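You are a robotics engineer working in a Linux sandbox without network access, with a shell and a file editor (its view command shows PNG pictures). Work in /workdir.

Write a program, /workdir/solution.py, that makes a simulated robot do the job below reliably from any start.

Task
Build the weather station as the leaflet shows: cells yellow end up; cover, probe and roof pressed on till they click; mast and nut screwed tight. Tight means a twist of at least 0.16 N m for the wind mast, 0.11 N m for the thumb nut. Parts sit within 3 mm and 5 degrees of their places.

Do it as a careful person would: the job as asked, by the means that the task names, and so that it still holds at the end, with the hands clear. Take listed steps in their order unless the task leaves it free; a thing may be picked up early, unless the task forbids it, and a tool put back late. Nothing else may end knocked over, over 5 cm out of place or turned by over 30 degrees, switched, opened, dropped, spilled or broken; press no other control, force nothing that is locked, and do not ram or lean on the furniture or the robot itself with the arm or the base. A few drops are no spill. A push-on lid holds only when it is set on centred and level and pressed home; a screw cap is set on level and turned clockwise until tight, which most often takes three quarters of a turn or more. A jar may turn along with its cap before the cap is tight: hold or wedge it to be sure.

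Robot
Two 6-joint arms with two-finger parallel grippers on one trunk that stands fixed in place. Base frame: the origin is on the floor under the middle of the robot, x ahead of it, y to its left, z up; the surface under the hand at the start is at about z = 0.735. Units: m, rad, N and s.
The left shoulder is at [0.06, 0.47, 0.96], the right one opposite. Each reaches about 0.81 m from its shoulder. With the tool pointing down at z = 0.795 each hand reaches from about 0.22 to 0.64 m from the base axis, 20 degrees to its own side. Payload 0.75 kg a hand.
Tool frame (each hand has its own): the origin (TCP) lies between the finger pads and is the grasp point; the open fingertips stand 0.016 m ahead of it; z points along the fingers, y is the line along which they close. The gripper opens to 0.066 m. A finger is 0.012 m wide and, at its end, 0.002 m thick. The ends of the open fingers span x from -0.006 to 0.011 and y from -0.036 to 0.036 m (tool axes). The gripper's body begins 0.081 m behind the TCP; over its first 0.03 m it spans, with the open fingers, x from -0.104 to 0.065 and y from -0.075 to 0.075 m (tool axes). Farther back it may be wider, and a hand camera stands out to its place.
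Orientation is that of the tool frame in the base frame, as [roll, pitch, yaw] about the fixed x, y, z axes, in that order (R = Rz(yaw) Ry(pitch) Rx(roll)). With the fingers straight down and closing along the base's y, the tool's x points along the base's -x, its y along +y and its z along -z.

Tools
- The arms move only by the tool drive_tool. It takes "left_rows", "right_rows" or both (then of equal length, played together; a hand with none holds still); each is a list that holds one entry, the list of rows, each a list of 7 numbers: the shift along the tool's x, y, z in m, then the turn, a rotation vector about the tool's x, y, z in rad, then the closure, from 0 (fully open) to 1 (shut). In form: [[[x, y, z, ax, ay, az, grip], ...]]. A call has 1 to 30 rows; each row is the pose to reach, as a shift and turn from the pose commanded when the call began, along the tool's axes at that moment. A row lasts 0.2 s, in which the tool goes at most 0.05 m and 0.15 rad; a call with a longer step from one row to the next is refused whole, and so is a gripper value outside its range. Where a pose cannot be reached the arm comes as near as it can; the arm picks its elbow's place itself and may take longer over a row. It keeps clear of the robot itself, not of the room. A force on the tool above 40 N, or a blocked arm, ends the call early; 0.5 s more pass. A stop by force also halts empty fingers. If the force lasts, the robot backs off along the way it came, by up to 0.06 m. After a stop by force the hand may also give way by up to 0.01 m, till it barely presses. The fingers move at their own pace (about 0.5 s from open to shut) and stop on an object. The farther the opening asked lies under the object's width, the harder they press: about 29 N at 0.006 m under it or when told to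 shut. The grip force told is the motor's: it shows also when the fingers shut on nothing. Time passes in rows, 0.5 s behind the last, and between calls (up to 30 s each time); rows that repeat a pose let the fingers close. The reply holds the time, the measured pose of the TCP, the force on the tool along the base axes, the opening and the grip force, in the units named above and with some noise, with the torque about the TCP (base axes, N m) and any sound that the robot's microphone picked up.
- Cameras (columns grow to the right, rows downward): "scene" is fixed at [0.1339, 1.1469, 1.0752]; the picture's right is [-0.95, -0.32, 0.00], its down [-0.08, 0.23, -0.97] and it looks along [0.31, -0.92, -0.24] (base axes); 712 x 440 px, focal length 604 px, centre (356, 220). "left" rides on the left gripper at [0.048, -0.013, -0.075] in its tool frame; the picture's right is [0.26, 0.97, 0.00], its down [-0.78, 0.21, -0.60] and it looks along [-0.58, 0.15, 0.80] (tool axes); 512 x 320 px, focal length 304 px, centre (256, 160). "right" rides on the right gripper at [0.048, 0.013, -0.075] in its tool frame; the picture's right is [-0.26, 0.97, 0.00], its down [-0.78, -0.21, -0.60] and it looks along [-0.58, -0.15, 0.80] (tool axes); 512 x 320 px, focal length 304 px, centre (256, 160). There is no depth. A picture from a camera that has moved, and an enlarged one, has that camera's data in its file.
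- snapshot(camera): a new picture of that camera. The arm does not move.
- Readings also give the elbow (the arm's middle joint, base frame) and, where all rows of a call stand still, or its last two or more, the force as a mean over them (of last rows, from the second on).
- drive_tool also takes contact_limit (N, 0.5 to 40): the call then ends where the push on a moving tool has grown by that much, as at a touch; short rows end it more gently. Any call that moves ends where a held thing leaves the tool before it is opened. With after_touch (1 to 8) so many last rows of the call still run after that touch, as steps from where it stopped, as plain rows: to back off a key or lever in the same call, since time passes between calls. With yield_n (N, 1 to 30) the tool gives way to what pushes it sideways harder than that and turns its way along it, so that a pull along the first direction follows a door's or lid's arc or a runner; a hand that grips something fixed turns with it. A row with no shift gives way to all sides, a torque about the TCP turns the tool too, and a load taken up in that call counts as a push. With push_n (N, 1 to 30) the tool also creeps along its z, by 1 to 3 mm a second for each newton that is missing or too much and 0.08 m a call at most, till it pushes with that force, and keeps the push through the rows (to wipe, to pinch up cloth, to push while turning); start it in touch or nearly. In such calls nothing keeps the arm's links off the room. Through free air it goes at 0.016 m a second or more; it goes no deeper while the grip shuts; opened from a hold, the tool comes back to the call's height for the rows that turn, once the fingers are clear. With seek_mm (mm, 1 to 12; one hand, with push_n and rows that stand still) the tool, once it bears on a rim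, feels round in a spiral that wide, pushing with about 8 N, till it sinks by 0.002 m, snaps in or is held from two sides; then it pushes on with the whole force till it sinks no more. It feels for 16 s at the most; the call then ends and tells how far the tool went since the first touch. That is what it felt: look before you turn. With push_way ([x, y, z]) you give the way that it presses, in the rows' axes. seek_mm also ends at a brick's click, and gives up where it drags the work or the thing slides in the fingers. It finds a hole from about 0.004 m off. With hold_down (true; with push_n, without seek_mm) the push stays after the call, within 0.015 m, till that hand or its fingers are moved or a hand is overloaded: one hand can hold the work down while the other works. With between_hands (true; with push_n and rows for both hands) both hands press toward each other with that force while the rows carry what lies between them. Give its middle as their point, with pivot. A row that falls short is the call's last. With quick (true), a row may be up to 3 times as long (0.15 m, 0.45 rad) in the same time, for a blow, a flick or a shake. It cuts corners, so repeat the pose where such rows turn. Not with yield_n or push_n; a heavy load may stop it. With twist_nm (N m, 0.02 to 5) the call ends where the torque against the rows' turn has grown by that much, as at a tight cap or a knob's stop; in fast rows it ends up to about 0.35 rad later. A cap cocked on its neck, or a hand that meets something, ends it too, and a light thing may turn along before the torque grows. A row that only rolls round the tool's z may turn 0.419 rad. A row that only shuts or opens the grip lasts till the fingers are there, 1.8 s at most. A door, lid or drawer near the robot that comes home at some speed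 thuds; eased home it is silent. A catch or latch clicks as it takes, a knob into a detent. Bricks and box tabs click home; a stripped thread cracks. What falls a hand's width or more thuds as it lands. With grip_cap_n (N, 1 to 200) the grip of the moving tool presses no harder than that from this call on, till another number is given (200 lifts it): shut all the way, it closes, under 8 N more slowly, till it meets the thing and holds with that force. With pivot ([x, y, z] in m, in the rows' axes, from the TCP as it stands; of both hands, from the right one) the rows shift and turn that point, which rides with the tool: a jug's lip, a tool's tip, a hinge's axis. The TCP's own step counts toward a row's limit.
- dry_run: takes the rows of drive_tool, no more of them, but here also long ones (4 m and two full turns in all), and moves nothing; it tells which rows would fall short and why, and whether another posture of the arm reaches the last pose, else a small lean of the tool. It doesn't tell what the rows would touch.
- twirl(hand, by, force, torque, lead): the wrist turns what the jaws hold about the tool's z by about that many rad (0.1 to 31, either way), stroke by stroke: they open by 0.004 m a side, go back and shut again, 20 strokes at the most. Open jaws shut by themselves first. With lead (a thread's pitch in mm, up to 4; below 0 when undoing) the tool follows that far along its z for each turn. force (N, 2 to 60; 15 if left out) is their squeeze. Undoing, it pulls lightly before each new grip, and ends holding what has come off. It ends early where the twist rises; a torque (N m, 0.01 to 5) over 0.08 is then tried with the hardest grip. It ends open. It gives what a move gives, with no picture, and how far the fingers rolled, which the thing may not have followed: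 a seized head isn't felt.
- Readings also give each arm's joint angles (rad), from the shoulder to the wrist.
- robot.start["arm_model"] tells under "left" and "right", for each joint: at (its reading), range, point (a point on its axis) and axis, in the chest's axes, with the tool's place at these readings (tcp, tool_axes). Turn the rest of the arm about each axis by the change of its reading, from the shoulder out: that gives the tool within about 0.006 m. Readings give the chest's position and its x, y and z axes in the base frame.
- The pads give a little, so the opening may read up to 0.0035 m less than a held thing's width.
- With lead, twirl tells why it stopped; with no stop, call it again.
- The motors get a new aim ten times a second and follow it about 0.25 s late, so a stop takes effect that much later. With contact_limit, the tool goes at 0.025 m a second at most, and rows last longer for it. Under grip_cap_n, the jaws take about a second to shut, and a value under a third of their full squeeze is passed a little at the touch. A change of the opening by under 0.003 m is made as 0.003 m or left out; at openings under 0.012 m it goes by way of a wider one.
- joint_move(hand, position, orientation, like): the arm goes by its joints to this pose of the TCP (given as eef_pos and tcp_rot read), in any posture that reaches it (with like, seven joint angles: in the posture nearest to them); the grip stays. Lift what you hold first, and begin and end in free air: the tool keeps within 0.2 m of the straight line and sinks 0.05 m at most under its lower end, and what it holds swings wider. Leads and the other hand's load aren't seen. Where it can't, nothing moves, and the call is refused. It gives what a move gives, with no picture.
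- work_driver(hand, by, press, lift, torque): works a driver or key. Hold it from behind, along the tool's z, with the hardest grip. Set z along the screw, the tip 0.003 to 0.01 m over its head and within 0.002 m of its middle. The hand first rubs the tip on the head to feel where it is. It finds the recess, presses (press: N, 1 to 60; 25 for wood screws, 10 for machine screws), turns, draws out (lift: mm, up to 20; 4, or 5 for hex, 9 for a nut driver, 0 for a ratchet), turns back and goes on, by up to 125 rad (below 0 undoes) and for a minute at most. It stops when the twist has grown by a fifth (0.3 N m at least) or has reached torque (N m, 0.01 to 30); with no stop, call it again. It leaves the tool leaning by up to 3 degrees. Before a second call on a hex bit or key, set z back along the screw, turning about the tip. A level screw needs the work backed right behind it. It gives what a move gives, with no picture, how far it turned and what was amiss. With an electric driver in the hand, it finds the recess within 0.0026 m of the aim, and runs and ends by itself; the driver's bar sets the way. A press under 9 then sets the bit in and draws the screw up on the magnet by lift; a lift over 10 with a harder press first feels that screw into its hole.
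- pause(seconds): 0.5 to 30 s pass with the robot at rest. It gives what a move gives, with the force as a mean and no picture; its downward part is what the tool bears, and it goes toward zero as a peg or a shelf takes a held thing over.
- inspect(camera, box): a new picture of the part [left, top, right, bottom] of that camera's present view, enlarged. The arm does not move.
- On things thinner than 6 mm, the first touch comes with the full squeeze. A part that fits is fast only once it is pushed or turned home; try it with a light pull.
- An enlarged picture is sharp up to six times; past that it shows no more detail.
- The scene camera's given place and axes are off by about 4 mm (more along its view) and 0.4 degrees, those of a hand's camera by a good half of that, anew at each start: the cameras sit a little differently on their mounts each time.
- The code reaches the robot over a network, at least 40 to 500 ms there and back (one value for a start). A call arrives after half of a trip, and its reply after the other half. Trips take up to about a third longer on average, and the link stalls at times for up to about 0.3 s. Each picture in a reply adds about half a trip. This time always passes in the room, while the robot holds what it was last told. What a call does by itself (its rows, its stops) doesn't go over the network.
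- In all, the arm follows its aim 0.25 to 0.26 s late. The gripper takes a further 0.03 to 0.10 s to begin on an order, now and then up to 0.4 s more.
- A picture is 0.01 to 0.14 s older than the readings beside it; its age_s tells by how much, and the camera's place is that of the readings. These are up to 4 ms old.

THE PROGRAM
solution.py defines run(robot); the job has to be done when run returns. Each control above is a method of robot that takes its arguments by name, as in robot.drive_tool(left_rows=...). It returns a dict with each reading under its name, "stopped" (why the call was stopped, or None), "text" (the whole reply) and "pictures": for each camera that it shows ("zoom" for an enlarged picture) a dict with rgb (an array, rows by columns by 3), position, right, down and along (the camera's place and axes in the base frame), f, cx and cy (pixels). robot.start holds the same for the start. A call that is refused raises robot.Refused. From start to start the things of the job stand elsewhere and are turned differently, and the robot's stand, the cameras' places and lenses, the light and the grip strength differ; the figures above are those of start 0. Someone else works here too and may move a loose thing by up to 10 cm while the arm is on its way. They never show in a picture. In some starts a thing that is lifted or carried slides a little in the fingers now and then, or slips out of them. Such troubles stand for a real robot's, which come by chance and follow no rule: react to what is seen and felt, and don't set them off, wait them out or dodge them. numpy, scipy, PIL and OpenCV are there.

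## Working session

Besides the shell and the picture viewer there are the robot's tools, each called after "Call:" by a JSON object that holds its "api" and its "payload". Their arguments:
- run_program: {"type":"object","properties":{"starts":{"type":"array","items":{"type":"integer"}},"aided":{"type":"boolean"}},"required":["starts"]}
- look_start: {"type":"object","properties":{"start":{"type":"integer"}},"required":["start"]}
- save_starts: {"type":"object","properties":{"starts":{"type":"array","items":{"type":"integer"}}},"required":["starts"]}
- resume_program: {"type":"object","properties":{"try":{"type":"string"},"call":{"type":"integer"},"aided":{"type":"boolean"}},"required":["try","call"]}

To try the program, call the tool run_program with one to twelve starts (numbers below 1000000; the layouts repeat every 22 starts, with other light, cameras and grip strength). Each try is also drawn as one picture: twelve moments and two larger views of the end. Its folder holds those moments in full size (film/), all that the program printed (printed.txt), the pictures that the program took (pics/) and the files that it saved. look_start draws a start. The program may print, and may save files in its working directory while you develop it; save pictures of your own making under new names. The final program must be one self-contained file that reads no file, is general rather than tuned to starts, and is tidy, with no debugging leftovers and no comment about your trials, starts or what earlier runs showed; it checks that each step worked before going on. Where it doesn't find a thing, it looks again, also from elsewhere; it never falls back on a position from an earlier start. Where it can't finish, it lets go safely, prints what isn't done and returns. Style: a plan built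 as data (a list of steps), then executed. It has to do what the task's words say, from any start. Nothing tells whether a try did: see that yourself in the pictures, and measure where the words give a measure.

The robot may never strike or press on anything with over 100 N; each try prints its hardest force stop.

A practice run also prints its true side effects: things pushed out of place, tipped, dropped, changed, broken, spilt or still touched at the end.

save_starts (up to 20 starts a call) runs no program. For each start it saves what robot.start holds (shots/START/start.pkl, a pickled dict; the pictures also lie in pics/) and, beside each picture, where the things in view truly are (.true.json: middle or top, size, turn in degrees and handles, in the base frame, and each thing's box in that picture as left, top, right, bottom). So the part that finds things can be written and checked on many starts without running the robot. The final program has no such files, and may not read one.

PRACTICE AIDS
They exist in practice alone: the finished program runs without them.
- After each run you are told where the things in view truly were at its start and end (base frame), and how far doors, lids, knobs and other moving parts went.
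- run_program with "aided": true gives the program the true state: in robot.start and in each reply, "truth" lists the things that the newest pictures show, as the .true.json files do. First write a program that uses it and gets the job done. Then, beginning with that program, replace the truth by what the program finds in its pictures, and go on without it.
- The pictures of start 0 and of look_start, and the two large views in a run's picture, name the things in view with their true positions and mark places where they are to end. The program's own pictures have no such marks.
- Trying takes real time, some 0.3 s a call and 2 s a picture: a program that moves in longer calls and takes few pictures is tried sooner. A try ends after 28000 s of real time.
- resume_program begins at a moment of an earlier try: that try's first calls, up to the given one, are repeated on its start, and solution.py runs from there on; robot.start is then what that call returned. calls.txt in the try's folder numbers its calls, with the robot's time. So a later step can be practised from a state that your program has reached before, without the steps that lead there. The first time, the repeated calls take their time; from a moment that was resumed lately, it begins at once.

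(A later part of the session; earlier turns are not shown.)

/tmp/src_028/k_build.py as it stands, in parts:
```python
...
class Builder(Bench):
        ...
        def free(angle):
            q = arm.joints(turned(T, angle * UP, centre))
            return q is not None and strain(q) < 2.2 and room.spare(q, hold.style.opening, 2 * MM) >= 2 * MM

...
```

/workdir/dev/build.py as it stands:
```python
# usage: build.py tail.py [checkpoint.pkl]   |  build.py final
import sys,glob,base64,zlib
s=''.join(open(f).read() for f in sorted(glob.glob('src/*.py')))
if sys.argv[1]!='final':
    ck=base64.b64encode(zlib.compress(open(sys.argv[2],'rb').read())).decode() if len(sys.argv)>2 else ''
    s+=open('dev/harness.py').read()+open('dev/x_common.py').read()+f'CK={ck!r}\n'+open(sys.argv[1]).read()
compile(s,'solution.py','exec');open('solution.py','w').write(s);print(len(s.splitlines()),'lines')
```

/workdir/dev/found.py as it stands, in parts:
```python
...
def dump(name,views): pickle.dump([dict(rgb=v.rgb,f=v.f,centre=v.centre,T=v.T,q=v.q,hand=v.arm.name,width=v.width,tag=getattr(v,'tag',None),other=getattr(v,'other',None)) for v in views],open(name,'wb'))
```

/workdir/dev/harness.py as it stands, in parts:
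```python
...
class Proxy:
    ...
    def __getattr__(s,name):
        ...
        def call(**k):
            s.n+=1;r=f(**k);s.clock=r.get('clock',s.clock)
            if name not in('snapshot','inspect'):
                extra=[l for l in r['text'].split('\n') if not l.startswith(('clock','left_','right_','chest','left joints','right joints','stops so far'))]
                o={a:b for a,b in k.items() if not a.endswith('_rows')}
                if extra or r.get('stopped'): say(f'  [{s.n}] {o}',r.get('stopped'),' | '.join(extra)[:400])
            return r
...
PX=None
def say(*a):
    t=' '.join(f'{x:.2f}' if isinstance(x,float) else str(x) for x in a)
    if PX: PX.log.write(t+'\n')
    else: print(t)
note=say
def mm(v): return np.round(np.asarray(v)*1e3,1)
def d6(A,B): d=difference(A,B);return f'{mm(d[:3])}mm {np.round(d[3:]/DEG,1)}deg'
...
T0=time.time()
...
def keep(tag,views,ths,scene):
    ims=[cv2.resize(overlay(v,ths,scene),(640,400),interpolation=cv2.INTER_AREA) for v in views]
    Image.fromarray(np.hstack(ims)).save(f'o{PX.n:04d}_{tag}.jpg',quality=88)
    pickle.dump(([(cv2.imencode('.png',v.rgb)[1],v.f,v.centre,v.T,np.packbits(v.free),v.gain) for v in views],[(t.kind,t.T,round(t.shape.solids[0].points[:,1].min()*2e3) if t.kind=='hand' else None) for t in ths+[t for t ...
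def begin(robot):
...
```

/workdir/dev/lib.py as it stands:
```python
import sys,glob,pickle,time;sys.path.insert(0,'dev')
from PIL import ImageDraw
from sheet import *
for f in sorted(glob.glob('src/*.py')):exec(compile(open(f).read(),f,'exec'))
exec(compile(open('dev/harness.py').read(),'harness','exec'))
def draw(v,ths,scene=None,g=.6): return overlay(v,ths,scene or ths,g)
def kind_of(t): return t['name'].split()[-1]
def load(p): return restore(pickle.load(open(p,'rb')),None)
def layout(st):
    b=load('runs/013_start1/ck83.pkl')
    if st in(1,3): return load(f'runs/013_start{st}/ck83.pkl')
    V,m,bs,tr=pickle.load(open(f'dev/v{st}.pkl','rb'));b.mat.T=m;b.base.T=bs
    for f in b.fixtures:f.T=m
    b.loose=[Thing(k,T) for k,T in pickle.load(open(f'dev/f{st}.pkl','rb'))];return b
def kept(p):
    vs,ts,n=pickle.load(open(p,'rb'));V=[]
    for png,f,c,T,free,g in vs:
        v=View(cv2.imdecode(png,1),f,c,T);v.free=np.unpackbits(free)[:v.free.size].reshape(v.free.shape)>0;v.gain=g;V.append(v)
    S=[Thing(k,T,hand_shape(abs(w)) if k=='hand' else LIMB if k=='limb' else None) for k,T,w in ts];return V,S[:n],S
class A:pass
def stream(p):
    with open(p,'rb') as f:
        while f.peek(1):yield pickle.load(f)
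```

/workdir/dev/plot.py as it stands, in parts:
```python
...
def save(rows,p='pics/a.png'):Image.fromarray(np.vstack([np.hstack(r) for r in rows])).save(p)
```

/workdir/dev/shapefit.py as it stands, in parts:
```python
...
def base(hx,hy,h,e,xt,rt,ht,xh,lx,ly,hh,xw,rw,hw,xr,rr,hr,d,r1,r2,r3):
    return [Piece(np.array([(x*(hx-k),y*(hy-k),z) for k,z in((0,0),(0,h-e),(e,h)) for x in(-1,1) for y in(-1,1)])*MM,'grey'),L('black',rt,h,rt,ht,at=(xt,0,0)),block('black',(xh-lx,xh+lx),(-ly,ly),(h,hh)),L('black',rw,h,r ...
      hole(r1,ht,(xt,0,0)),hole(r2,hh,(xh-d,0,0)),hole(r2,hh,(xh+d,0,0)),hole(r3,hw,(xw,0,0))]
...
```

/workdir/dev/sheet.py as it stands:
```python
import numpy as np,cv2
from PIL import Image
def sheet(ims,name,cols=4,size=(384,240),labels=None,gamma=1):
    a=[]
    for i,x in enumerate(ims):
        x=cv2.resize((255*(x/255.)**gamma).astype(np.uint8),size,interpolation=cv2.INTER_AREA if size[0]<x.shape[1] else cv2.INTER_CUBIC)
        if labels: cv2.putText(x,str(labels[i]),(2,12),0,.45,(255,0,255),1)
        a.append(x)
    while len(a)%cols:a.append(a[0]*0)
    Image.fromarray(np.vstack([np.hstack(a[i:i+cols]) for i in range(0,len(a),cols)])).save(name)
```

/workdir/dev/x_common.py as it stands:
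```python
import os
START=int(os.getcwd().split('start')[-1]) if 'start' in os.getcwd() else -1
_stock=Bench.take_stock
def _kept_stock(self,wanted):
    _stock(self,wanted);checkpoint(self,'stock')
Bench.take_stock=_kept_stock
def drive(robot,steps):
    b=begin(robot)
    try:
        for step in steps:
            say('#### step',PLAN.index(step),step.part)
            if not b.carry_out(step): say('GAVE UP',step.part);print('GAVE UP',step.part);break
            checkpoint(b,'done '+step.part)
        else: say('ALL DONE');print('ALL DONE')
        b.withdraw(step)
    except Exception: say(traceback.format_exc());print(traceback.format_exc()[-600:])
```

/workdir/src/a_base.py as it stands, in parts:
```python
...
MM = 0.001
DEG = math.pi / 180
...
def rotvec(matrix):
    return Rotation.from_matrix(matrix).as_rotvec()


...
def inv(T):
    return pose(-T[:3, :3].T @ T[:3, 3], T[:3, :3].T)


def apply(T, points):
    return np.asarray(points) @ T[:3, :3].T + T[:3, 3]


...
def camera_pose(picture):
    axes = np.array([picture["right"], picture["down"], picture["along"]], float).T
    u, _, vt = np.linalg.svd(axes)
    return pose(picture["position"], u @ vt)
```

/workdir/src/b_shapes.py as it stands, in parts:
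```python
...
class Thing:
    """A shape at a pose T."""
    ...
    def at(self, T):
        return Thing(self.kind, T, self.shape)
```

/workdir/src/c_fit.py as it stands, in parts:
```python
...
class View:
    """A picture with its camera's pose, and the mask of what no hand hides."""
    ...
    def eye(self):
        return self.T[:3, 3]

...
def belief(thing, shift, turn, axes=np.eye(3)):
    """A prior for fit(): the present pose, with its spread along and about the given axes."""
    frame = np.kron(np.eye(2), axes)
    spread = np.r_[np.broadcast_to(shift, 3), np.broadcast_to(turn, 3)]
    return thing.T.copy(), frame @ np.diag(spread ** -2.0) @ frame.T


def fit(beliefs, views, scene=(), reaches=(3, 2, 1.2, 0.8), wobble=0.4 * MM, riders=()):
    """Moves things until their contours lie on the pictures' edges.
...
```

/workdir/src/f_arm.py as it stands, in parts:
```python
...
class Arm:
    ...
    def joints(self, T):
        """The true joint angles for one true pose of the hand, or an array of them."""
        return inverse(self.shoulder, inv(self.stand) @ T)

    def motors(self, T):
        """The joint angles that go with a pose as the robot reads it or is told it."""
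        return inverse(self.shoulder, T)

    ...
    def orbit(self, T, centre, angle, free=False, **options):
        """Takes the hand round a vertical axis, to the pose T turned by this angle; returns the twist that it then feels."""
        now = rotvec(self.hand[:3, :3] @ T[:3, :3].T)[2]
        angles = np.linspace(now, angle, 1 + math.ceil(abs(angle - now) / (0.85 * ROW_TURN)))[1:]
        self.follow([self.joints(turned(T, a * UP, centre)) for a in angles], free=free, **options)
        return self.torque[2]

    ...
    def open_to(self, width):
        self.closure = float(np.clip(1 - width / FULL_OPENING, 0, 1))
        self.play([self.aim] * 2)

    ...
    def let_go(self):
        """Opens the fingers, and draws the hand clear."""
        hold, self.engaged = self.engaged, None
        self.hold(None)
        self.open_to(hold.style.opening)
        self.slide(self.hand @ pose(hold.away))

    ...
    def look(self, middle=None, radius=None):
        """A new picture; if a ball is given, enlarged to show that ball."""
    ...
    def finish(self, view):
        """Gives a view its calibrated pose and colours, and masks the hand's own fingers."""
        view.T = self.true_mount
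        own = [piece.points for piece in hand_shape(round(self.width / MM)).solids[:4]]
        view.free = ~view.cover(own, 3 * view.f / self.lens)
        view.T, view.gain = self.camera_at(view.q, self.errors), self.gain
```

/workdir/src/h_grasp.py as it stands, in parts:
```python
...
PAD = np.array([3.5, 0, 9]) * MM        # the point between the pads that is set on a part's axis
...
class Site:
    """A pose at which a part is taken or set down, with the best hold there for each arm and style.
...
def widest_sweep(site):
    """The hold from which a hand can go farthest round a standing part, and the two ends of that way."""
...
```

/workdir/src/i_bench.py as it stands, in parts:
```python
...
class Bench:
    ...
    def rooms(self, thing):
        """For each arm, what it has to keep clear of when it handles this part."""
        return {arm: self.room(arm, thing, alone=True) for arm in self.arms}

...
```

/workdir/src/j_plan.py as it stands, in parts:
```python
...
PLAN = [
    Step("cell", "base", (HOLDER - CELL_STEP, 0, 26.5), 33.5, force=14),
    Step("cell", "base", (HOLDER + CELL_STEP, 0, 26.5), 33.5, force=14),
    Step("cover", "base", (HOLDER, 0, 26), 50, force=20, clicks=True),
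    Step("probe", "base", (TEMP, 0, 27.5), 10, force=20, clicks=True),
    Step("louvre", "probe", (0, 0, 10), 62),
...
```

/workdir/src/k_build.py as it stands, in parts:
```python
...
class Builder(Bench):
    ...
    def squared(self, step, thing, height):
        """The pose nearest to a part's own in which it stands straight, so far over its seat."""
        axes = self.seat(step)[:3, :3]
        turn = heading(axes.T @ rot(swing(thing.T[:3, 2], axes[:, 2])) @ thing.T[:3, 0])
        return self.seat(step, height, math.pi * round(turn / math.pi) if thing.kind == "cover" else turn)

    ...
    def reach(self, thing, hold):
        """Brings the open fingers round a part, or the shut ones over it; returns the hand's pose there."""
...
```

```bash
cd /workdir; cat > dev/t_e.py <<'E'
def run(robot):
    b=begin(robot)
    try:
        step=PLAN[11];thing=b.placed=b.built[-1]
        hold, back, forth = widest_sweep(Site(thing.at(b.squared(step, thing, 0.0)), b.rooms(thing), spot='mast'))
        arm=hold.arm;note('wind',arm.name,hold.style.tilt/DEG,back/DEG,forth/DEG)
        hand=b.reach(thing,hold);axis=apply(hand,PAD);T0=thing.T.copy();B0=b.base.T.copy()
        def tell(tag,look):
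            off=(apply(arm.hand,PAD)-axis)
            s=f'{tag} a={rotvec(arm.hand[:3,:3]@hand[:3,:3].T)/DEG} off {mm(off)} Mz {arm.torque[2]:.2f} F {np.round(arm.force)} w {mm(arm.width)}'
            if look:
                views,scene=[arm.look()],b.scene(arm);thing.T=T0.copy();b.base.T=B0.copy()
                s1=fit({b.base: belief(b.base,(4*MM,4*MM,.5*MM),(.002,.002,.02))},views,scene,(8,5,3,2,1.2),.3*MM,[thing])[b.base]
                s+=f' | base {s1[1]} {d6(B0,b.base.T)}'
                sup=fit({thing: belief(thing,(4*MM,4*MM,.5*MM),0.01)},views,scene,(8,5,3,2,1.2),.3*MM)[thing]
                p=apply(thing.T,[0,0,apply(inv(T0),axis)[2]])
                s+=f' | mast {sup[1]} world {mm(p-axis)} in hand {mm(apply(inv(arm.hand),p)-PAD)}'
                keep(tag,views,[thing,b.base],scene)
            note(s)
        for end in (back,forth,back): arm.orbit(hand,axis,end,True);tell('idle',False)
        for a in np.linspace(back,forth,5)[1:]: arm.orbit(hand,axis,a,False);tell('sub',True)
        for k in range(3):
            arm.orbit(hand,axis,back,False);tell('back',True)
            arm.open_to(0);tell('shut',True)
            for a in np.linspace(back,forth,5 if k==0 else 2)[1:]: arm.orbit(hand,axis,a,False);tell('grip',True)
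            arm.open_to(hold.style.opening);tell('open',True)
        arm.orbit(hand,axis,0);arm.let_go()
    except Exception: say(traceback.format_exc());print(traceback.format_exc()[-300:])
E
python3 dev/build.py dev/t_e.py runs/032_start2/ck127.pkl; sed -n 125,129p runs/032_start2/calls.txt | cut -c1-150; cat src/c_fit.py | sed -n 1,240p
```

```text
2330 lines
125 271.3 s drive_tool
126 275.8 s drive_tool
127 276.0 s inspect
128 283.3 s drive_tool
129 284.4 s drive_tool


# ------------------------------------------------------- pictures and fitting

def sigmoid(x):
    return 0.5 + 0.5 * np.tanh(0.5 * x)


def likeness(rgb, colour):
    """How much balanced pixels look like a colour of the kit, from 0 to 1."""
    r, g, b = np.moveaxis(np.log(rgb + 6.0), -1, 0)
    light, warm = np.log(rgb.mean(-1) + 6.0), r - b
    if colour == "blue":
        return sigmoid((-warm - 0.35) / 0.09)
    if colour == "red":
        return sigmoid((r - g - 0.60) / 0.07)
    if colour == "yellow":
        return sigmoid((g - b - 0.58) / 0.07) * sigmoid((0.42 - (r - g)) / 0.05)
    if colour == "mat":
        return sigmoid((r - g - 0.23) / 0.02) * sigmoid((0.5 - (r - g)) / 0.04) * sigmoid((warm - 0.5) / 0.05)
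    if colour == "black":
        return sigmoid((math.log(68) - light) / 0.16) * sigmoid((0.5 - warm) / 0.1)
    if colour == "shade":
        return np.full(light.shape, 0.6)
    plain = sigmoid((0.21 - warm) / 0.05) * sigmoid((warm + 0.4) / 0.06)
    if colour == "white":
        return plain * sigmoid((light - math.log(115)) / 0.2)
    return plain * sigmoid((light - math.log(66)) / 0.16)


def contrast_cues(rgb, colour):
    """Measures that fall by about 1 where a part of this colour gives way to its background."""
    r, g, b = np.moveaxis(np.log(rgb + 6.0), -1, 0)
    light, warm = np.log(rgb.mean(-1) + 6.0), r - b
    return np.array({"blue": [-warm / 0.3], "red": [(r - g) / 0.25], "yellow": [(g - b) / 0.25],
                     "black": [-(light + 0.6 * warm) / 0.5], "shade": [-light / 0.25],
                     "white": [-abs(warm) / 0.15, light / 0.4], "grey": [-abs(warm) / 0.2, light / 0.7],
                     "mat": [(r - g) / 0.12, -light / 0.4]}[colour])


class View:
    """A picture with its camera's pose, and the mask of what no hand hides."""

    def __init__(self, rgb, f, centre, T, arm=None, q=None):
        self.rgb, self.f, self.centre, self.T = np.asarray(rgb), f, np.asarray(centre, float), T
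        self.arm, self.q = arm, q
        self.size = np.array(self.rgb.shape[1::-1])
        self.free = np.ones(self.rgb.shape[:2], bool)
        self.gain = np.ones(3, np.float32)

    @property
    def eye(self):
        return self.T[:3, 3]

    def project(self, points):
        local = (np.asarray(points) - self.T[:3, 3]) @ self.T[:3, :3]
        return local[..., :2] / np.maximum(local[..., 2:], 0.004) * self.f + self.centre

    def rays(self, pixels):
        return np.c_[(pixels - self.centre) / self.f, np.ones(len(pixels))] @ self.T[:3, :3].T

    def depth(self, points):
        return (np.asarray(points) - self.T[:3, 3]) @ self.T[:3, 2]

    def may_show(self, thing):
        depth = self.depth(thing.middle)
        return depth > 0.03 and (np.abs(self.project(thing.middle) - self.size / 2)
                                 < self.size / 2 + 1.3 * thing.shape.radius * self.f / depth).all()

    def shows(self, pixels):
        """Whether pixels lie in the picture, clear of the hands."""
        inside = ((pixels >= 1) & (pixels < self.size - 1)).all(-1)
        u, v = np.moveaxis(np.clip(pixels, 0, self.size - 1).astype(int), -1, 0)
        return inside & self.free[v, u]

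    def colours(self, pixels):
        """The balanced colours at a two-dimensional array of pixels."""
        return cv2.remap(self.rgb, (pixels - 0.5).astype(np.float32), None, cv2.INTER_LINEAR,
                         borderMode=cv2.BORDER_REPLICATE) * self.gain

    def cover(self, point_sets, grow=0):
        """The mask of the pixels that these convex point sets cover."""
        mask = np.zeros(self.free.shape, np.uint8)
        for points in point_sets:
            if self.depth(points).max() > 0.01:
                corners = np.clip(self.project(points) - 0.5, -30000, 30000) * 16
                cv2.fillConvexPoly(mask, cv2.convexHull(corners.astype(np.int32)), 1, shift=4)
        if grow:
            return cv2.distanceTransform(1 - mask, cv2.DIST_L2, 3) <= grow
        return mask > 0


def in_line(eye, thing, others):
    """The (piece, pose) pairs of other things that show close to this thing, as seen from a point."""
    sight, found = thing.middle - eye, []

    def close(middle, radius):
        offset = middle - eye
        angle = math.acos(max(-1.0, min(1.0, unit(offset) @ unit(sight))))
        return angle < 1.1 * (radius / norm(offset) + thing.shape.radius / norm(sight))

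    def carries_camera(other):
        return other.kind == "hand" and other.shape.distance(apply(inv(other.T), eye)) < 12 * MM

    for other in others:
        if other is not thing and close(other.middle, other.shape.radius) and not carries_camera(other):
            found += [(p, other.T) for p in other.shape.solids if close(apply(other.T, p.middle), p.radius)]
    return found


def outline(view, thing, around, count=90):
    """Points on the thing's visible contours: places, outward normals, piece numbers."""
    eye, shape, found = view.eye, thing.shape, []
    spacing = np.clip(6 * shape.radius * view.f / view.depth(thing.middle) / count, 2, 14)
    for number, piece in enumerate(shape.pieces):
        points = apply(thing.T, piece.points)
        if piece.facing is not None and unit(eye - points[0]) @ thing.T[:3, :3] @ piece.facing < 0.3:
            continue
        pixels = view.project(points)
        first = cv2.convexHull(pixels.astype(np.float32), returnPoints=False)[:, 0]
        second = np.roll(first, -1)
        sides = pixels[second] - pixels[first]
        lengths = np.linalg.norm(sides, axis=1) + 1e-9
        ends = np.cumsum(lengths)
        along = np.arange(spacing / 2, ends[-1], spacing)
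        k = np.searchsorted(ends, along)
        share = (1 - (ends[k] - along) / lengths[k])[:, None]
        found.append(np.c_[points[first[k]] * (1 - share) + points[second[k]] * share,
                           sides[k][:, ::-1] * [1, -1] / lengths[k, None], np.full(len(k), number)])
    found = np.vstack(found)
    found = found[view.shows(view.project(found[:, :3]))]
    places, normals, numbers = found[:, :3], found[:, 3:5], found[:, 5].astype(int)
    colours = np.array([p.colour for p in shape.pieces])[numbers]
    depth = view.depth(places)
    rays = view.rays(view.project(places) + normals * np.maximum(1.0, 0.3 * MM * view.f / depth)[:, None])
    visible = np.ones(len(places), bool)
    for piece, T in [(p, thing.T) for p in shape.solids] + around:
        entry = piece.entry((eye - T[:3, 3]) @ T[:3, :3], rays @ T[:3, :3])
        visible &= (entry > depth - 1.5 * MM) & ~(np.isfinite(entry) & (colours == piece.colour))
    return places[visible], normals[visible], numbers[visible]


def find_edges(view, pixels, normals, colours, reach):
    """Searches along each normal for the edge of that colour: offsets in pixels, and weights."""
    step, side = max(0.5, reach / 12), 4
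    count = math.ceil(reach / step) + side + 1
    offsets = np.arange(-count, count + 1) * step
    line = pixels[:, None] + offsets[None, :, None] * normals[:, None]
    across = normals[:, None, ::-1] * [1, -1] * step
    rgb = sum(view.colours(line + k * across) for k in (-1.5, 0, 1.5)) / 3
    level = np.sqrt(rgb + 8.0)
    level = np.concatenate([level, 1.5 * (level[..., :1] - level[..., 2:])], -1)
    slope = np.linalg.norm(ndimage.gaussian_filter1d(level, 1.0, axis=1, order=1), axis=2)
    fitting = np.full(slope.shape, 0.6)
    for colour in set(colours) - {"steel"}:
        smooth = ndimage.uniform_filter1d(rgb[colours == colour], 3, axis=1)
        cue, like = contrast_cues(smooth, colour), likeness(smooth, colour)
        drop = (np.roll(cue, side - 1, 2) - np.roll(cue, 1 - side, 2)).max(0).clip(0, 1)
        fitting[colours == colour] = drop * (0.35 + 0.65 * np.roll(like, side - 1, 1)) \
            * (1 - 0.7 * np.roll(like, 1 - side, 1))
    peak = (slope >= np.roll(slope, 1, 1)) & (slope >= np.roll(slope, -1, 1)) & (np.abs(offsets) <= reach)
    clear = ndimage.minimum_filter1d(view.shows(line), 2 * side - 1, axis=1)
    strength = slope / (slope + 0.25) * fitting * peak * clear
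    best = np.argmax(strength * np.exp(-0.5 * (offsets / reach) ** 2), 1).clip(1, len(offsets) - 2)
    rows = np.arange(len(best))
    a, b, c = (slope[rows, best + k] for k in (-1, 0, 1))
    fine = np.clip(0.5 * (a - c) / np.minimum(a - 2 * b + c, -1e-6), -0.5, 0.5)
    weight = strength[rows, best]
    return offsets[best] + fine * step, np.where(weight > 0.08, weight, 0.0)


def belief(thing, shift, turn, axes=np.eye(3)):
    """A prior for fit(): the present pose, with its spread along and about the given axes."""
    frame = np.kron(np.eye(2), axes)
    spread = np.r_[np.broadcast_to(shift, 3), np.broadcast_to(turn, 3)]
    return thing.T.copy(), frame @ np.diag(spread ** -2.0) @ frame.T


def fit(beliefs, views, scene=(), reaches=(3, 2, 1.2, 0.8), wobble=0.4 * MM, riders=()):
    """Moves things until their contours lie on the pictures' edges.

    `beliefs` maps each thing to its prior, `reaches` are the search widths in mm,
    and each picture may shift as a whole by about `wobble`.  The `riders` move with
    the first thing and lend it their contours.  Returns, for each thing, the share
    of its contour points that found an edge, and their number.
    """
    things = list(beliefs)
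    scene = things + [t for t in scene if t not in beliefs]
    members = list(enumerate(things)) + [(0, rider) for rider in riders]
    size, slips = 6 * len(things) + 2 * len(views), np.zeros((len(views), 2))
    for reach in np.array(reaches) * MM:
        terms = []
        for (i, thing), (j, view) in itertools.product(members, enumerate(views)):
            if not view.may_show(thing):
                continue
            places, normals, numbers = outline(view, thing, in_line(view.eye, thing, scene))
            if len(places) < 4:
                continue
            scale = view.f / view.depth(thing.middle)
            pixels, wide = view.project(places), max(reach * scale, 1.6)
            colours = np.array([p.colour for p in thing.shape.pieces])[numbers]
            offsets, weights = find_edges(view, pixels + slips[j] * scale, normals, colours, wide)
            back = np.c_[normals, -((pixels - view.centre) * normals).sum(1) / view.f] @ view.T[:3, :3].T
            back *= (view.f / view.depth(places))[:, None]
            J = np.zeros((len(places), size))
            J[:, 6 * i:6 * i + 6] = np.c_[back, np.cross(places - things[i].middle, back)]
            J[:, size - 2 * len(views) + 2 * j:][:, :2] = normals * scale
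            noise = math.hypot(0.3, 0.08 * MM * scale) * math.sqrt(max(1.0, len(places) / 12))
            terms.append((i, J, offsets, weights / noise ** 2, max(0.25 * wide, 0.6), scale))
        H0, g0 = np.zeros((size, size)), np.zeros(size)
        for i, thing in enumerate(things):
            T, stiffness = beliefs[thing]
            centre = pose(thing.shape.middle)
            H0[6 * i:6 * i + 6, 6 * i:6 * i + 6] = stiffness
            g0[6 * i:6 * i + 6] = stiffness @ difference(thing.T @ centre, T @ centre)
        rest = np.arange(6 * len(things), size)
        H0[rest, rest], g0[rest] = wobble ** -2, -slips.ravel() * wobble ** -2
        step = np.zeros(size)
        for soft in (4, 2, 1, 1, 1):
            H, g = H0.copy(), g0.copy()
            for _, J, offsets, weights, width, _ in terms:
                w = weights / (1 + ((offsets - J @ step) / (soft * width)) ** 2) ** 2
                H, g = H + J.T * w @ J, g + J.T * w @ offsets
            step = np.linalg.solve(H, g)
        for i, thing in members[::-1]:
            thing.T = shifted(turned(thing.T, step[6 * i + 3:6 * i + 6], things[i].middle), step[6 * i:6 * i + 3])
        slips += step[rest].reshape(-1, 2)
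    support = {}
    for i, thing in enumerate(things):
        hits = [(weights > 0) & (np.abs(offsets - J @ step) < max(0.9, 0.45 * MM * scale))
                for k, J, offsets, weights, _, scale in terms if k == i]
        hits = np.concatenate(hits) if hits else np.zeros(1, bool)
        support[thing] = float(hits.mean()), int(hits.sum())
    return support
```

Call:
{"api": "resume_program", "payload": {"try": "032_start2", "call": 127}}

```text
start 2: the program ran to its end; ended at 387 s after 56 calls; force stops 0; side effects: none; picture: runs/033_start2/film.png
truly, at the start (base frame, m): penlight cell middle [0.688, 0.356, 0.769], turned -11.0 degrees; penlight cell middle [0.526, 0.564, 0.76], turned 20.0 degrees; shield louvre middle [0.436, 0.295, 0.75], turned -105.0 degrees; shield louvre middle [0.393, 0.416, 0.75], turned -166.0 degrees; shield louvre middle [0.435, 0.192, 0.75], turned -101.0 degrees; shield louvre middle [0.395, 0.113, 0.75], turned -8.0 degrees; rain tube middle [0.413, 0.005, 0.779], turned -129.0 degrees; rain funnel middle [0.474, -0.16, 0.76], turned -101.0 degrees; cup rotor middle [0.649, -0.34, 0.752], turned 10.0 degrees; spacer ring middle [0.49, -0.365, 0.739], turned 108.0 degrees; wind vane middle [0.615, -0.229, 0.764], turned -10.0 degrees; cell cover middle [0.582, 0.314, 0.758], turned 98.0 degrees; temperature probe middle [0.63, 0.315, 0.786], turned -90.0 degrees; shield roof middle [0.665, 0.54, 0.751], turned -112.0 degrees; wind mast middle [0.54, -0.125, 0.834], turned -90.0 degrees; thumb nut middle [0.51, -0.29, 0.752], turned 70.0 degrees
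truly, at the end (base frame, m): penlight cell middle [0.688, 0.356, 0.769], turned -11.0 degrees; penlight cell middle [0.526, 0.564, 0.76], turned 20.0 degrees; shield louvre middle [0.436, 0.295, 0.75], turned -105.0 degrees; shield louvre middle [0.393, 0.416, 0.75], turned -166.0 degrees; shield louvre middle [0.435, 0.192, 0.75], turned -101.0 degrees; shield louvre middle [0.395, 0.113, 0.75], turned -8.0 degrees; rain tube middle [0.413, 0.005, 0.779], turned -128.0 degrees; rain funnel middle [0.474, -0.16, 0.76], turned -100.0 degrees; cup rotor middle [0.649, -0.34, 0.752], turned 10.0 degrees; spacer ring middle [0.49, -0.365, 0.739], turned 108.0 degrees; wind vane middle [0.615, -0.229, 0.764], turned -10.0 degrees; cell cover middle [0.582, 0.314, 0.758], turned 98.0 degrees; temperature probe middle [0.63, 0.315, 0.786], turned -90.0 degrees; shield roof middle [0.665, 0.541, 0.751], turned -111.0 degrees; wind mast middle [0.538, 0.067, 0.86], turned -151.0 degrees; thumb nut middle [0.51, -0.29, 0.752], turned 70.0 degrees
```

```bash
cd /workdir; grep -v swoop runs/033_start2/log.txt | cut -c1-230
```

```text
resumed left [0.1 0.  0. ]mm [0. 0. 0.]deg 65.90
resumed right [0.1 0.1 0.2]mm [0. 0. 0.]deg 29.80
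wind left 20.00 63.00 -63.00
pre (0.7755102040816326, 38) 0.78 [-0.4 -0.3  0.1]mm [ 0. -0.  0.]deg
idle a=[-0.21 -0.04 62.6 ] off [-0.7 -0.1 -0.7] Mz -0.13 F [-16.  17.  -1.] w 30.0
idle a=[  0.26  -0.01 -62.71] off [ 0.7  0.4 -2.8] Mz 0.09 F [-18.  13.   0.] w 30.0
idle a=[ 0.11  0.25 62.32] off [-2.3 -4.3 -1.6] Mz -0.10 F [-16.  15.   1.] w 30.0
sub a=[ 0.14 -0.02 32.25] off [3.1 2.8 0.6] Mz 0.06 F [ 19. -18.  -2.] w 30.0 | base 126 [-0.4  0.3 -0.2]mm [ 0.  -0.  -0.2]deg | mast 56 world [-0.1  0.4  0. ] in hand [ 2.8 -2.8 -0.5]
sub a=[ 0.17 -0.01  0.53] off [2.8 3.5 0.6] Mz -0.01 F [ 12. -12.  -5.] w 30.0 | base 88 [-0.4  0.   0.1]mm [-0.   0.  -0.2]deg | mast 55 world [ 0.6 -0.4  0.2] in hand [-0.6 -4.4  0.6]
sub a=[  0.2   -0.   -31.24] off [2.1 3.9 1.1] Mz 0.08 F [-16.  11.  -0.] w 30.0 | base 325 [-1.1  1.4  0.2]mm [-0.   0.  -0.2]deg | mast 52 world [-0.3 -0.1  0.3] in hand [-2.5 -3.6  1.7]
sub a=[  0.32   0.23 -62.23] off [ 3.5  4.1 -0.3] Mz 0.10 F [-19.  12.  -0.] w 30.0 | base 464 [-0.3 -6.3  0.2]mm [-0.   0.  -0.8]deg | mast 45 world [-0.7 -6.   0.3] in hand [-10.2  -2.    3.1]
back a=[-0.15  0.41 62.68] off [ 0.1 -1.3  0.8] Mz 0.03 F [-0. -1.  2.] w 30.0 | base 127 [ 0.7 -3.7  0.3]mm [ 0.1 -0.  -0.4]deg | mast 55 world [ 1.  -3.5  0.4] in hand [ 0.1 -2.4  0.4]
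shut a=[-0.4   0.42 62.9 ] off [-0.8 -3.6  1.2] Mz -0.10 F [-14.  14.  -0.] w 16.7 | base 124 [-0.6 -3.3  0.5]mm [ 0.  -0.1 -0.8]deg | mast 48 world [-0.2 -2.9  0.8] in hand [-0.7  0.4  0.7]
grip a=[ 0.39  0.15 31.8 ] off [0.3 0.9 0.5] Mz 0.06 F [ 18. -18.   0.] w 16.7 | base 118 [-0.9  1.1 -0.3]mm [ 0.  -0.  -0.3]deg | mast 51 world [0.4 1.3 0.1] in hand [0.  0.4 0.4]
grip a=[-0.02 -0.06 -0.  ] off [-0.5  0.5  0.3] Mz -0.02 F [ 19. -17.  -2.] w 16.7 | base 88 [-0.9  1.3  0.1]mm [-0.   0.  -0.3]deg | mast 45 world [0.7 0.7 0.4] in hand [-0.8  0.9  0.2]
grip a=[  0.01   0.07 -31.6 ] off [-0.6  0.4  0. ] Mz 0.10 F [-19.  13.   1.] w 16.7 | base 352 [-1.8  2.5  0.4]mm [-0.   0.1 -0.4]deg | mast 46 world [-0.3  0.   0.6] in hand [-0.6  0.1 -0.4]
grip a=[  0.    -0.39 -63.01] off [-1.3 -3.1  0.4] Mz 0.13 F [-14.   7.  -1.] w 16.7 | base 507 [-0.9 -3.1  0.2]mm [-0.  -0.  -0.9]deg | mast 44 world [-1.3 -3.7  0.5] in hand [-0.6  0.2  0.1]
open a=[  0.06  -0.19 -62.46] off [ 2.3  3.1 -0.2] Mz 0.13 F [-14.   9.   0.] w 29.6 | base 468 [-0.9 -3.5  0.2]mm [-0.   0.1 -0.7]deg | mast 49 world [-1.2 -3.1  0.4] in hand [-6.6 -2.2  1.8]
back a=[-0.28  0.28 62.74] off [-0.4  0.8  0.5] Mz -0.08 F [-16.  16.  -1.] w 29.6 | base 127 [-0.2 -0.9  0.1]mm [ 0.1  0.  -0.5]deg | mast 57 world [ 0.5 -0.4  0.3] in hand [-0.3 -1.5  0.3]
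shut a=[-0.43  0.17 62.89] off [-0.5 -1.   0.9] Mz -0.09 F [-15.  16.   0.] w 16.7 | base 126 [-0.9 -1.   0.2]mm [ 0.1 -0.  -0.7]deg | mast 48 world [-0.2 -0.4  0.4] in hand [-0.3  0.4  0.6]
grip a=[  0.07  -0.19 -63.16] off [-1.8 -3.3  0.7] Mz 0.11 F [-18.   9.  -1.] w 16.7 | base 505 [-1.2 -3.9  0.2]mm [-0.  0. -1.]deg | mast 48 world [-1.7 -3.7  0.5] in hand [-0.2  0.2  0.2]
open a=[ -0.06  -0.22 -62.49] off [3.9 3.9 0.5] Mz 0.07 F [-4.  2.  2.] w 29.8 | base 456 [-0.9 -3.3  0.1]mm [-0.   0.  -0.9]deg | mast 50 world [-1.3 -2.5  0.2] in hand [-6.8 -3.7  2.8]
back a=[-0.22  0.07 63.19] off [ 0.6  1.3 -0.3] Mz -0.07 F [-16.  17.   0.] w 29.8 | base 128 [-0.7 -0.7  0.2]mm [ 0.1  0.  -0.6]deg | mast 59 world [-0.2 -0.3  0.4] in hand [ 1.  -1.2 -1.1]
shut a=[-0.35 -0.04 63.18] off [ 0.9 -0.3  0.1] Mz -0.01 F [-4.  5.  1.] w 16.7 | base 131 [-1.1 -0.9  0.4]mm [ 0.1 -0.  -0.7]deg | mast 48 world [-1.2 -0.9  0.6] in hand [ 1.8  0.3 -1.1]
grip a=[ -0.01  -0.1  -63.24] off [-2.5 -5.3 -0.4] Mz 0.14 F [-18.  10.  -1.] w 16.7 | base 507 [-1.6 -3.5  0.1]mm [-0.   0.  -1.1]deg | mast 44 world [-2.2 -3.3  0.3] in hand [ 1.6 -0.2 -1.3]
open a=[ -0.02   0.09 -62.51] off [ 4.1  4.5 -0.2] Mz 0.13 F [-17.  11.  -2.] w 29.8 | base 445 [-1.5 -4.2  0.4]mm [-0.  0. -1.]deg | mast 48 world [-1.9 -3.3  0.4] in hand [-8.6 -4.2  2.5]
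```

```bash
cd /workdir; ls runs/033_start2 runs/033_start2/pics | head -100; ls runs/032_start2/pics | head -12; cat runs/032_start2/pics/$(ls runs/032_start2/pics | grep json | sed -n 5p); cat dev/e9.py | head -60
```

```text
runs/033_start2:
calls.txt
film
film.png
log.txt
motion.pkl
o0133_pre_mast.jpg
o0133_pre_mast.pkl
o0144_sub.jpg
o0144_sub.pkl
o0146_sub.jpg
o0146_sub.pkl
o0148_sub.jpg
o0148_sub.pkl
o0150_sub.jpg
o0150_sub.pkl
o0152_back.jpg
o0152_back.pkl
o0154_shut.jpg
o0154_shut.pkl
o0156_grip.jpg
o0156_grip.pkl
o0158_grip.jpg
o0158_grip.pkl
o0160_grip.jpg
o0160_grip.pkl
o0162_grip.jpg
o0162_grip.pkl
o0164_open.jpg
o0164_open.pkl
o0166_back.jpg
o0166_back.pkl
o0168_shut.jpg
o0168_shut.pkl
o0170_grip.jpg
o0170_grip.pkl
o0172_open.jpg
o0172_open.pkl
o0174_back.jpg
o0174_back.pkl
o0176_shut.jpg
o0176_shut.pkl
o0178_grip.jpg
o0178_grip.pkl
o0180_open.jpg
o0180_open.pkl
pics
printed.txt
solution.py

runs/033_start2/pics:
157_zoom.json
157_zoom.png
163_left.json
163_left.png
176_left.json
176_left.png
179_left.json
179_left.png
181_left.json
181_left.png
183_left.json
183_left.png
185_left.json
185_left.png
187_left.json
187_left.png
189_left.json
189_left.png
192_left.json
192_left.png
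194_left.json
194_left.png
196_left.json
196_left.png
198_left.json
198_left.png
200_left.json
200_left.png
202_left.json
202_left.png
205_left.json
205_left.png
207_left.json
207_left.png
209_left.json
209_left.png
211_left.json
211_left.png
213_left.json
213_left.png
215_left.json
215_left.png
000_left.json
000_left.png
000_right.json
000_right.png
000_scene.json
000_scene.png
008_left.json
008_left.png
011_left.json
011_left.png
013_left.json
013_left.png
{"position": [0.331, 0.3805, 1.151], "right": [-0.9627, 0.2665, 0.0462], "down": [0.255, 0.8373, 0.4837], "along": [0.0902, 0.4773, -0.8741], "f": 303.8, "cx": 256.0, "cy": 160.0, "age_s": 0.099}__name__='x';exec(open('dev/e8.py').read())
base[[22,23]]=.02
for st in map(int,sys.argv[1:]):
    for tag,ix,val in(('tilt',[22,23],.02),('mount',[6,7,8],.003),('flex',[12,13,14,15],.01),('shoulder',[16,17,18],.005),('links',[19,20],.003)):
        b,V,tr=setup(st);SPREAD=base.copy();SPREAD[ix]=val;c=calibrate(b.arms,V,tr,np.eye(4))
        print(st,tag,np.round(c),round(sum(c)),[mm(a.errors[ix]) for a in b.arms],[mm(a.errors[[1,2,4,22,23]]) for a in b.arms],flush=True)
        if tag=='tilt':
            full=[v.T for v in V];b2,V2,_=setup(st);t2=[t for t in([o for o in t if o[0]<40] for t in tr) if len(t)>2];calibrate(b2.arms,V2[:40],t2,np.eye(4))
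            tgt=lambda T:apply(T,[0,0,.2])
            for lo in(0,20,40,60):
                d=np.array([tgt(v.arm.camera_at(v.q,v.arm.errors))-tgt(T) for v,T in zip(V2[lo:lo+20],full[lo:])]);print('   survey-only',lo,mm(d.mean(0)),mm(d.std(0)),mm(np.abs(d-d.mean(0)).max(0)))
```

```bash
cd /workdir; cat dev/e8.py | head -70; ls runs/032_start2/pics | grep png | tr '\n' ' '; cat > dev/p1.py <<'E'
exec(open('dev/lib.py').read())
import json
b=load('runs/032_start2/ck127.pkl');a=b.arms[0]
for f in sorted(glob.glob('runs/033_start2/pics/*left.json')):
    j=json.load(open(f));q=a.motors(camera_pose(j)@inv(a.given_mount));print(f[-13:],np.round(q/DEG),j['age_s'])
E
python3 dev/p1.py
```

```text
exec(open('dev/lib.py').read())
src=open('src/d_calib.py').read();src=src[src.index('def calibrate'):]
src=src.replace("spread = np.r_[0.02, 0.02, 0.02, 0.06, 0.06, 0.1, [0.3 * MM] * 3, [0.005] * 3]","spread = SPREAD").replace("[0.3 * MM] * 3, [0.05 * DEG] * 3]","[TIE * MM] * 3, [TIE/6 * DEG] * 3]")
src+="    ties=np.array([difference(v.arm.camera_at(v.q,v.arm.errors),v.T) for v in views]);return (np.log1p((miss**2).sum(1)/.16)*.16/.25).sum(),(ties**2*stiffness).sum(),((errors/spread)**2).sum()\n"
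exec(src)
def grav(sh,q):
    el,wr,R=arm_points(sh,q);T=forward(sh,q);A=rot_z(q[0]);com=wr+.09*T[:3,2];g=-UP
    t2=np.cross((el-sh)*.5*.8+((el+wr)/2-sh)*.9+(com-sh)*.9,g)@A[:,1]*9.8;t3=np.cross(((el+wr)/2-el)*.9+(com-el)*.9,g)@A[:,1]*9.8
    m=np.cross((com-wr)*.9,g)*9.8
    return np.array([0,t2,t3,m@R[:,2],m@(R@rot_z(q[3]))[:,1],0])
def camera_at(s,q,e):
    qq=q+e[:6]+grav(s.shoulder,q)*np.r_[0,e[12:16],0];T=forward(s.shoulder,qq);el,wr,_=arm_points(s.shoulder,qq)
    T=shifted(T,e[16:19]+e[19]*unit(el-s.shoulder)+e[20]*unit(wr-el)+e[21]*T[:3,2]);T=turned(T,np.r_[e[22:24],0],s.shoulder)
    return T@pose(e[6:9],rot(e[9:12]))@s.mount
Arm.camera_at=camera_at
def setup(st):
    b=load(f'runs/030_start{st}/ck87.pkl');arms={a.name:a for a in b.arms};V=[]
    for name,q,rgb,f,c,T,free in pickle.load(open(f'runs/030_start{st}/views.pkl','rb')):V.append(View(rgb,f,c,T,arms[name],q))
    for a in b.arms:a.errors=np.r_[a.errors,np.zeros(12)]
    return b,V,pickle.load(open(f'dev/tr{st}.pkl','rb'))
base=np.r_[.02,.02,.02,.06,.06,.1,[.3*MM]*3,[.005]*3,[1e-7]*12];TIE=.3
if __name__=='__main__':
  for st in map(int,sys.argv[1:]):
    for tag,ix,val in(('base',[],0),('mount',[6,7,8],.003),('flex',[12,13,14,15],.01),('shoulder',[16,17,18],.005),('links',[19,20],.003),('tilt',[22,23],.01)):
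        b,V,tr=setup(st);SPREAD=base.copy();SPREAD[ix]=val;c=calibrate(b.arms,V,tr,np.eye(4))
        print(st,tag,np.round(c),round(sum(c)),[mm(a.errors[ix]) for a in b.arms],[mm(a.errors[[1,2,4]]) for a in b.arms],flush=True)
000_left.png 000_right.png 000_scene.png 008_left.png 011_left.png 013_left.png 016_left.png 018_left.png 021_left.png 023_left.png 026_left.png 028_left.png 031_left.png 033_left.png 036_left.png 038_left.png 041_left.png 043_left.png 045_left.png 048_left.png 050_left.png 053_left.png 055_left.png 060_right.png 063_right.png 065_right.png 068_right.png 070_right.png 073_right.png 075_right.png 078_right.png 080_right.png 083_right.png 085_right.png 088_right.png 090_right.png 092_right.png 095_right.png 097_right.png 100_right.png 102_right.png 104_right.png 107_right.png 110_zoom.png 114_zoom.png 118_right.png 130_zoom.png 132_zoom.png 133_right.png 152_zoom.png 156_zoom.png 163_left.png 209_zoom.png 212_zoom.png 217_left.png 272_zoom.png 275_zoom.png 280_zoom.png 284_zoom.png 288_right.png 298_zoom.png 300_zoom.png 301_right.png 313_zoom.png 317_zoom.png 319_zoom.png 320_right.png 336_zoom.png 338_zoom.png 342_left.png 385_zoom.png 388_zoom.png 163_left.json [-39.  41.  60.  -3.  57.   1.] 0.116
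176_left.json [-43.  51.  50.  10.  61. -39.] 0.095
179_left.json [-39.  48.  56.  -3.  54.   0.] 0.102
181_left.json [-36.  50.  51. -16.  61.  40.] 0.099
183_left.json [-33.  63.  27. -21.  81.  70.] 0.092
185_left.json [-45.  63.  26.  15.  82. -69.] 0.087
187_left.json [-46.  63.  25.  15.  82. -69.] 0.096
189_left.json [-43.  51.  50.  10.  62. -39.] 0.103
192_left.json [-40.  47.  57.  -3.  54.   1.] 0.087
194_left.json [-36.  50.  51. -16.  61.  40.] 0.094
196_left.json [-34.  62.  28. -22.  80.  70.] 0.108
198_left.json [-33.  62.  29. -22.  80.  70.] 0.11
200_left.json [-45.  61.  29.  15.  80. -70.] 0.102
202_left.json [-45.  62.  28.  15.  80. -70.] 0.097
205_left.json [-34.  62.  28. -22.  81.  70.] 0.116
207_left.json [-33.  62.  27. -22.  81.  70.] 0.085
209_left.json [-45.  62.  29.  16.  80. -70.] 0.091
211_left.json [-45.  62.  28.  16.  80. -70.] 0.1
213_left.json [-34.  63.  27. -22.  81.  70.] 0.086
215_left.json [-33.  63.  26. -22.  82.  70.] 0.088
```

```bash
cd /workdir; cat > dev/p2.py <<'E'
exec(open('dev/lib.py').read())
import json
def rd(f,b):
    j=json.load(open(f));a=b.arms[0 if 'left' in f else 1];rgb=np.array(Image.open(f[:-4]+'png').convert('RGB'))
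    q=a.motors(camera_pose(j)@inv(a.given_mount));v=View(rgb,j['f'],(j['cx'],j['cy']),np.eye(4),a,q);v.name=f[-14:-5];return v
b=load('runs/032_start2/ck127.pkl')
S=[rd(f,b) for f in sorted(glob.glob('runs/032_start2/pics/*t.json'))[2:42]]
X=[rd(f,b) for f in sorted(glob.glob('runs/033_start2/pics/*left.json'))]
for v in S: v.arm.width=.066;v.arm.finish(v)
for v in X: v.arm.width=.03;v.arm.finish(v);m=v.free.copy();v.arm.width=.016;v.arm.finish(v);v.free&=m
pickle.dump([(v.name,v.arm.name,v.q,v.rgb,v.f,v.centre,v.T,v.free) for v in S+X],open('dev/p2.pkl','wb'))
sheet([v.rgb for v in X[:8]],'pics/a.png',4) if 0 else Image.fromarray(np.vstack([np.hstack([v.rgb for v in X[k:k+3]]) for k in(1,4)])).save('pics/a.png')
E
export OMP_NUM_THREADS=1 OPENBLAS_NUM_THREADS=1; python3 dev/p2.py
```

```text
(no output)
```

View /workdir/pics/a.png

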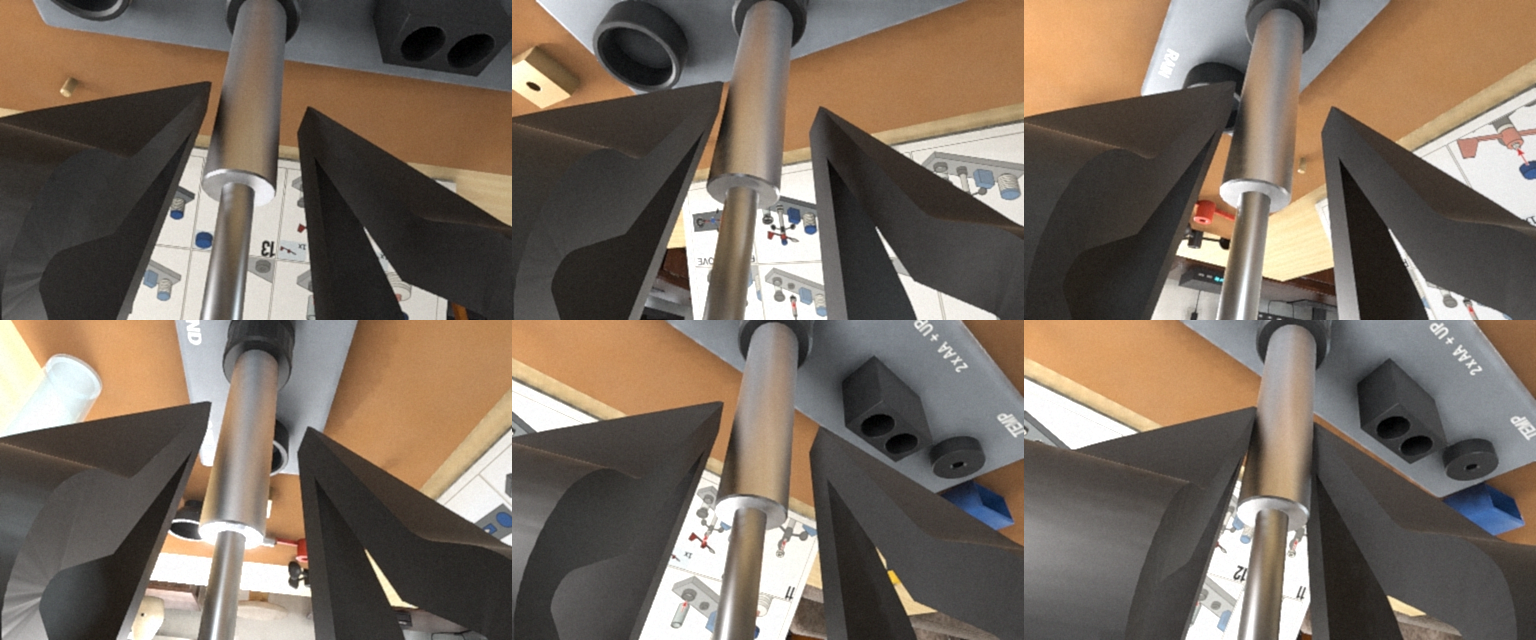

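```bash
cd /workdir; cat > dev/p3.py <<'E'
exec(open('dev/lib.py').read())
b=load('runs/032_start2/ck127.pkl');a=b.arms[0]
for f in sorted(glob.glob('runs/033_start2/o*.pkl'))[1:]:
    V,ths,S=kept(f);v=V[0];base=Thing('base',b.base.T.copy());mast=Thing('mast',b.built[-1].T.copy());B0=base.T.copy()
    hand=v.T@inv(a.true_mount);q=a.joints(hand)
    for k in range(2):
        sup=fit({base:belief(Thing('base',B0),6*MM,.03)},V,[base,mast],(8,5,3,2,1.2,.8) if k==0 else (2,1.2,.8,.5),.01*MM,[mast])[base]
    true=B0@inv(base.T)@hand
    print(f[-13:-4],np.round(q/DEG),sup[1],d6(hand,true),'dq',mm(a.joints(true)-q))
E
export OMP_NUM_THREADS=1 OPENBLAS_NUM_THREADS=1; python3 dev/p3.py
```

```text
o0144_sub [-43.  51.  49.  12.  64. -39.] 129 [ 0.8 -0.   0.1]mm [-0.1  0.2  0.1]deg dq [  2.    4.9 -10.4  -4.8   6.7   2.6]
o0146_sub [-40.  48.  56.  -0.  57.  -0.] 95 [ 0.4  0.4 -0.4]mm [-0.2 -0.1  0. ]deg dq [ 1.5 -2.7  7.5 -2.  -9.3  1.7]
o0148_sub [-36.  51.  50. -13.  63.  39.] 344 [ 0.5  0.9 -1.5]mm [-0.7 -0.6 -0.1]deg dq [  3.1 -12.9  33.3  -9.9 -34.4  15.2]
o0150_sub [-34.  63.  26. -19.  84.  69.] 464 [ 1.   5.8 -0.4]mm [-0.   0.1  0.8]deg dq [  8.9 -33.7  68.3  -2.  -32.8   6.1]
0152_back [-46.  63.  26.  18.  84. -69.] 127 [ 0.   4.2 -0.3]mm [-0.3  0.3  0.4]deg dq [  7.  -28.9  56.9  -6.3 -26.   -9.2]
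0154_shut [-46.  63.  25.  18.  84. -70.] 120 [ 2.3  4.3 -0.9]mm [-0.2  0.7  0.8]deg dq [ 10.7   8.6 -16.7 -11.2  14.9   1.4]
0156_grip [-43.  51.  50.  12.  64. -39.] 119 [ 1.4 -0.9  0.3]mm [-0.1  0.2  0.2]deg dq [  1.7  10.2 -21.3  -5.3  12.5   1.9]
0158_grip [-40.  48.  56.  -1.  56.   0.] 90 [ 1.  -0.8  0.5]mm [0.1 0.1 0.3]deg dq [ -0.8   7.7 -17.    2.9  12.6  -8. ]
0160_grip [-36.  51.  51. -13.  63.  40.] 369 [ 1.4 -0.6 -1.7]mm [-0.6 -0.5  0.1]deg dq [  1.5  -3.2  15.2  -6.9 -25.1   7.4]
0162_grip [-34.  62.  28. -19.  82.  70.] 513 [ 1.7  3.1 -0.5]mm [0.1 0.2 0.8]deg dq [ 5.8 -5.3 12.1 -0.3 -5.4 -6.3]
0164_open [-34.  62.  29. -19.  82.  70.] 469 [ 1.6  3.1 -0.4]mm [0.1 0.1 0.7]deg dq [ 5.2 -9.  18.8  0.9 -9.7 -4.8]
0166_back [-46.  62.  29.  18.  82. -70.] 132 [0.7 1.2 0.3]mm [-0.3  0.3  0.4]deg dq [ 4.2  0.5 -3.3 -6.5  3.4 -1.4]
0168_shut [-46.  62.  28.  18.  83. -70.] 132 [ 1.7  1.4 -0.1]mm [-0.2  0.3  0.6]deg dq [  5.3  14.1 -28.9  -6.2  17.2  -0.4]
0170_grip [-34.  63.  27. -19.  83.  70.] 512 [ 2.1  3.  -0.3]mm [0.  0.1 0.9]deg dq [ 5.6 -7.1 15.1  0.7 -9.1 -8. ]
0172_open [-33.  63.  27. -19.  83.  70.] 457 [ 1.7  3.  -0.3]mm [0.  0.1 0.9]deg dq [  5.4 -10.8  22.6   0.  -12.7  -6.7]
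0174_back [-46.  62.  28.  18.  82. -70.] 131 [ 1.3  1.  -0. ]mm [-0.3  0.2  0.5]deg dq [  4.3   8.3 -17.7  -5.9  10.3  -2. ]
0176_shut [-46.  62.  28.  18.  83. -70.] 130 [ 2.   1.5 -0.6]mm [-0.2  0.4  0.7]deg dq [  5.9  17.5 -34.4  -7.1  19.6   0.5]
0178_grip [-34.  63.  26. -19.  83.  70.] 515 [ 2.6  3.3 -0.4]mm [0.  0.1 1. ]deg dq [  6.5  -7.3  15.9   0.5 -10.5  -8.9]
0180_open [-33.  63.  26. -19.  84.  70.] 452 [ 2.2  3.7 -0.7]mm [0.1 0.1 1. ]deg dq [  6.5 -11.   23.8   1.4 -13.4  -6.8]
```

```bash
cd /workdir; python3 - <<'E'
s=open('dev/t_e.py').read()
s=s.replace("                keep(tag,views,[thing,b.base],scene)\n","                s+=' TRUE '+str([(t.get('middle'),t.get('turn',t.get('turned'))) for t in PX.last.get('truth',[]) if 'mast' in t['name']])\n")
s=s.replace("        for k in range(3):","        note(PX.last['text'][-1500:])\n        for k in range(3):")
open('dev/t_e.py','w').write(s)
h=open('dev/harness.py').read()
h=h.replace("s.n+=1;r=f(**k);","s.n+=1;r=s.last=f(**k);")
open('dev/harness.py','w').write(h)
E
python3 dev/build.py dev/t_e.py runs/032_start2/ck127.pkl
```

```text
2331 lines
```

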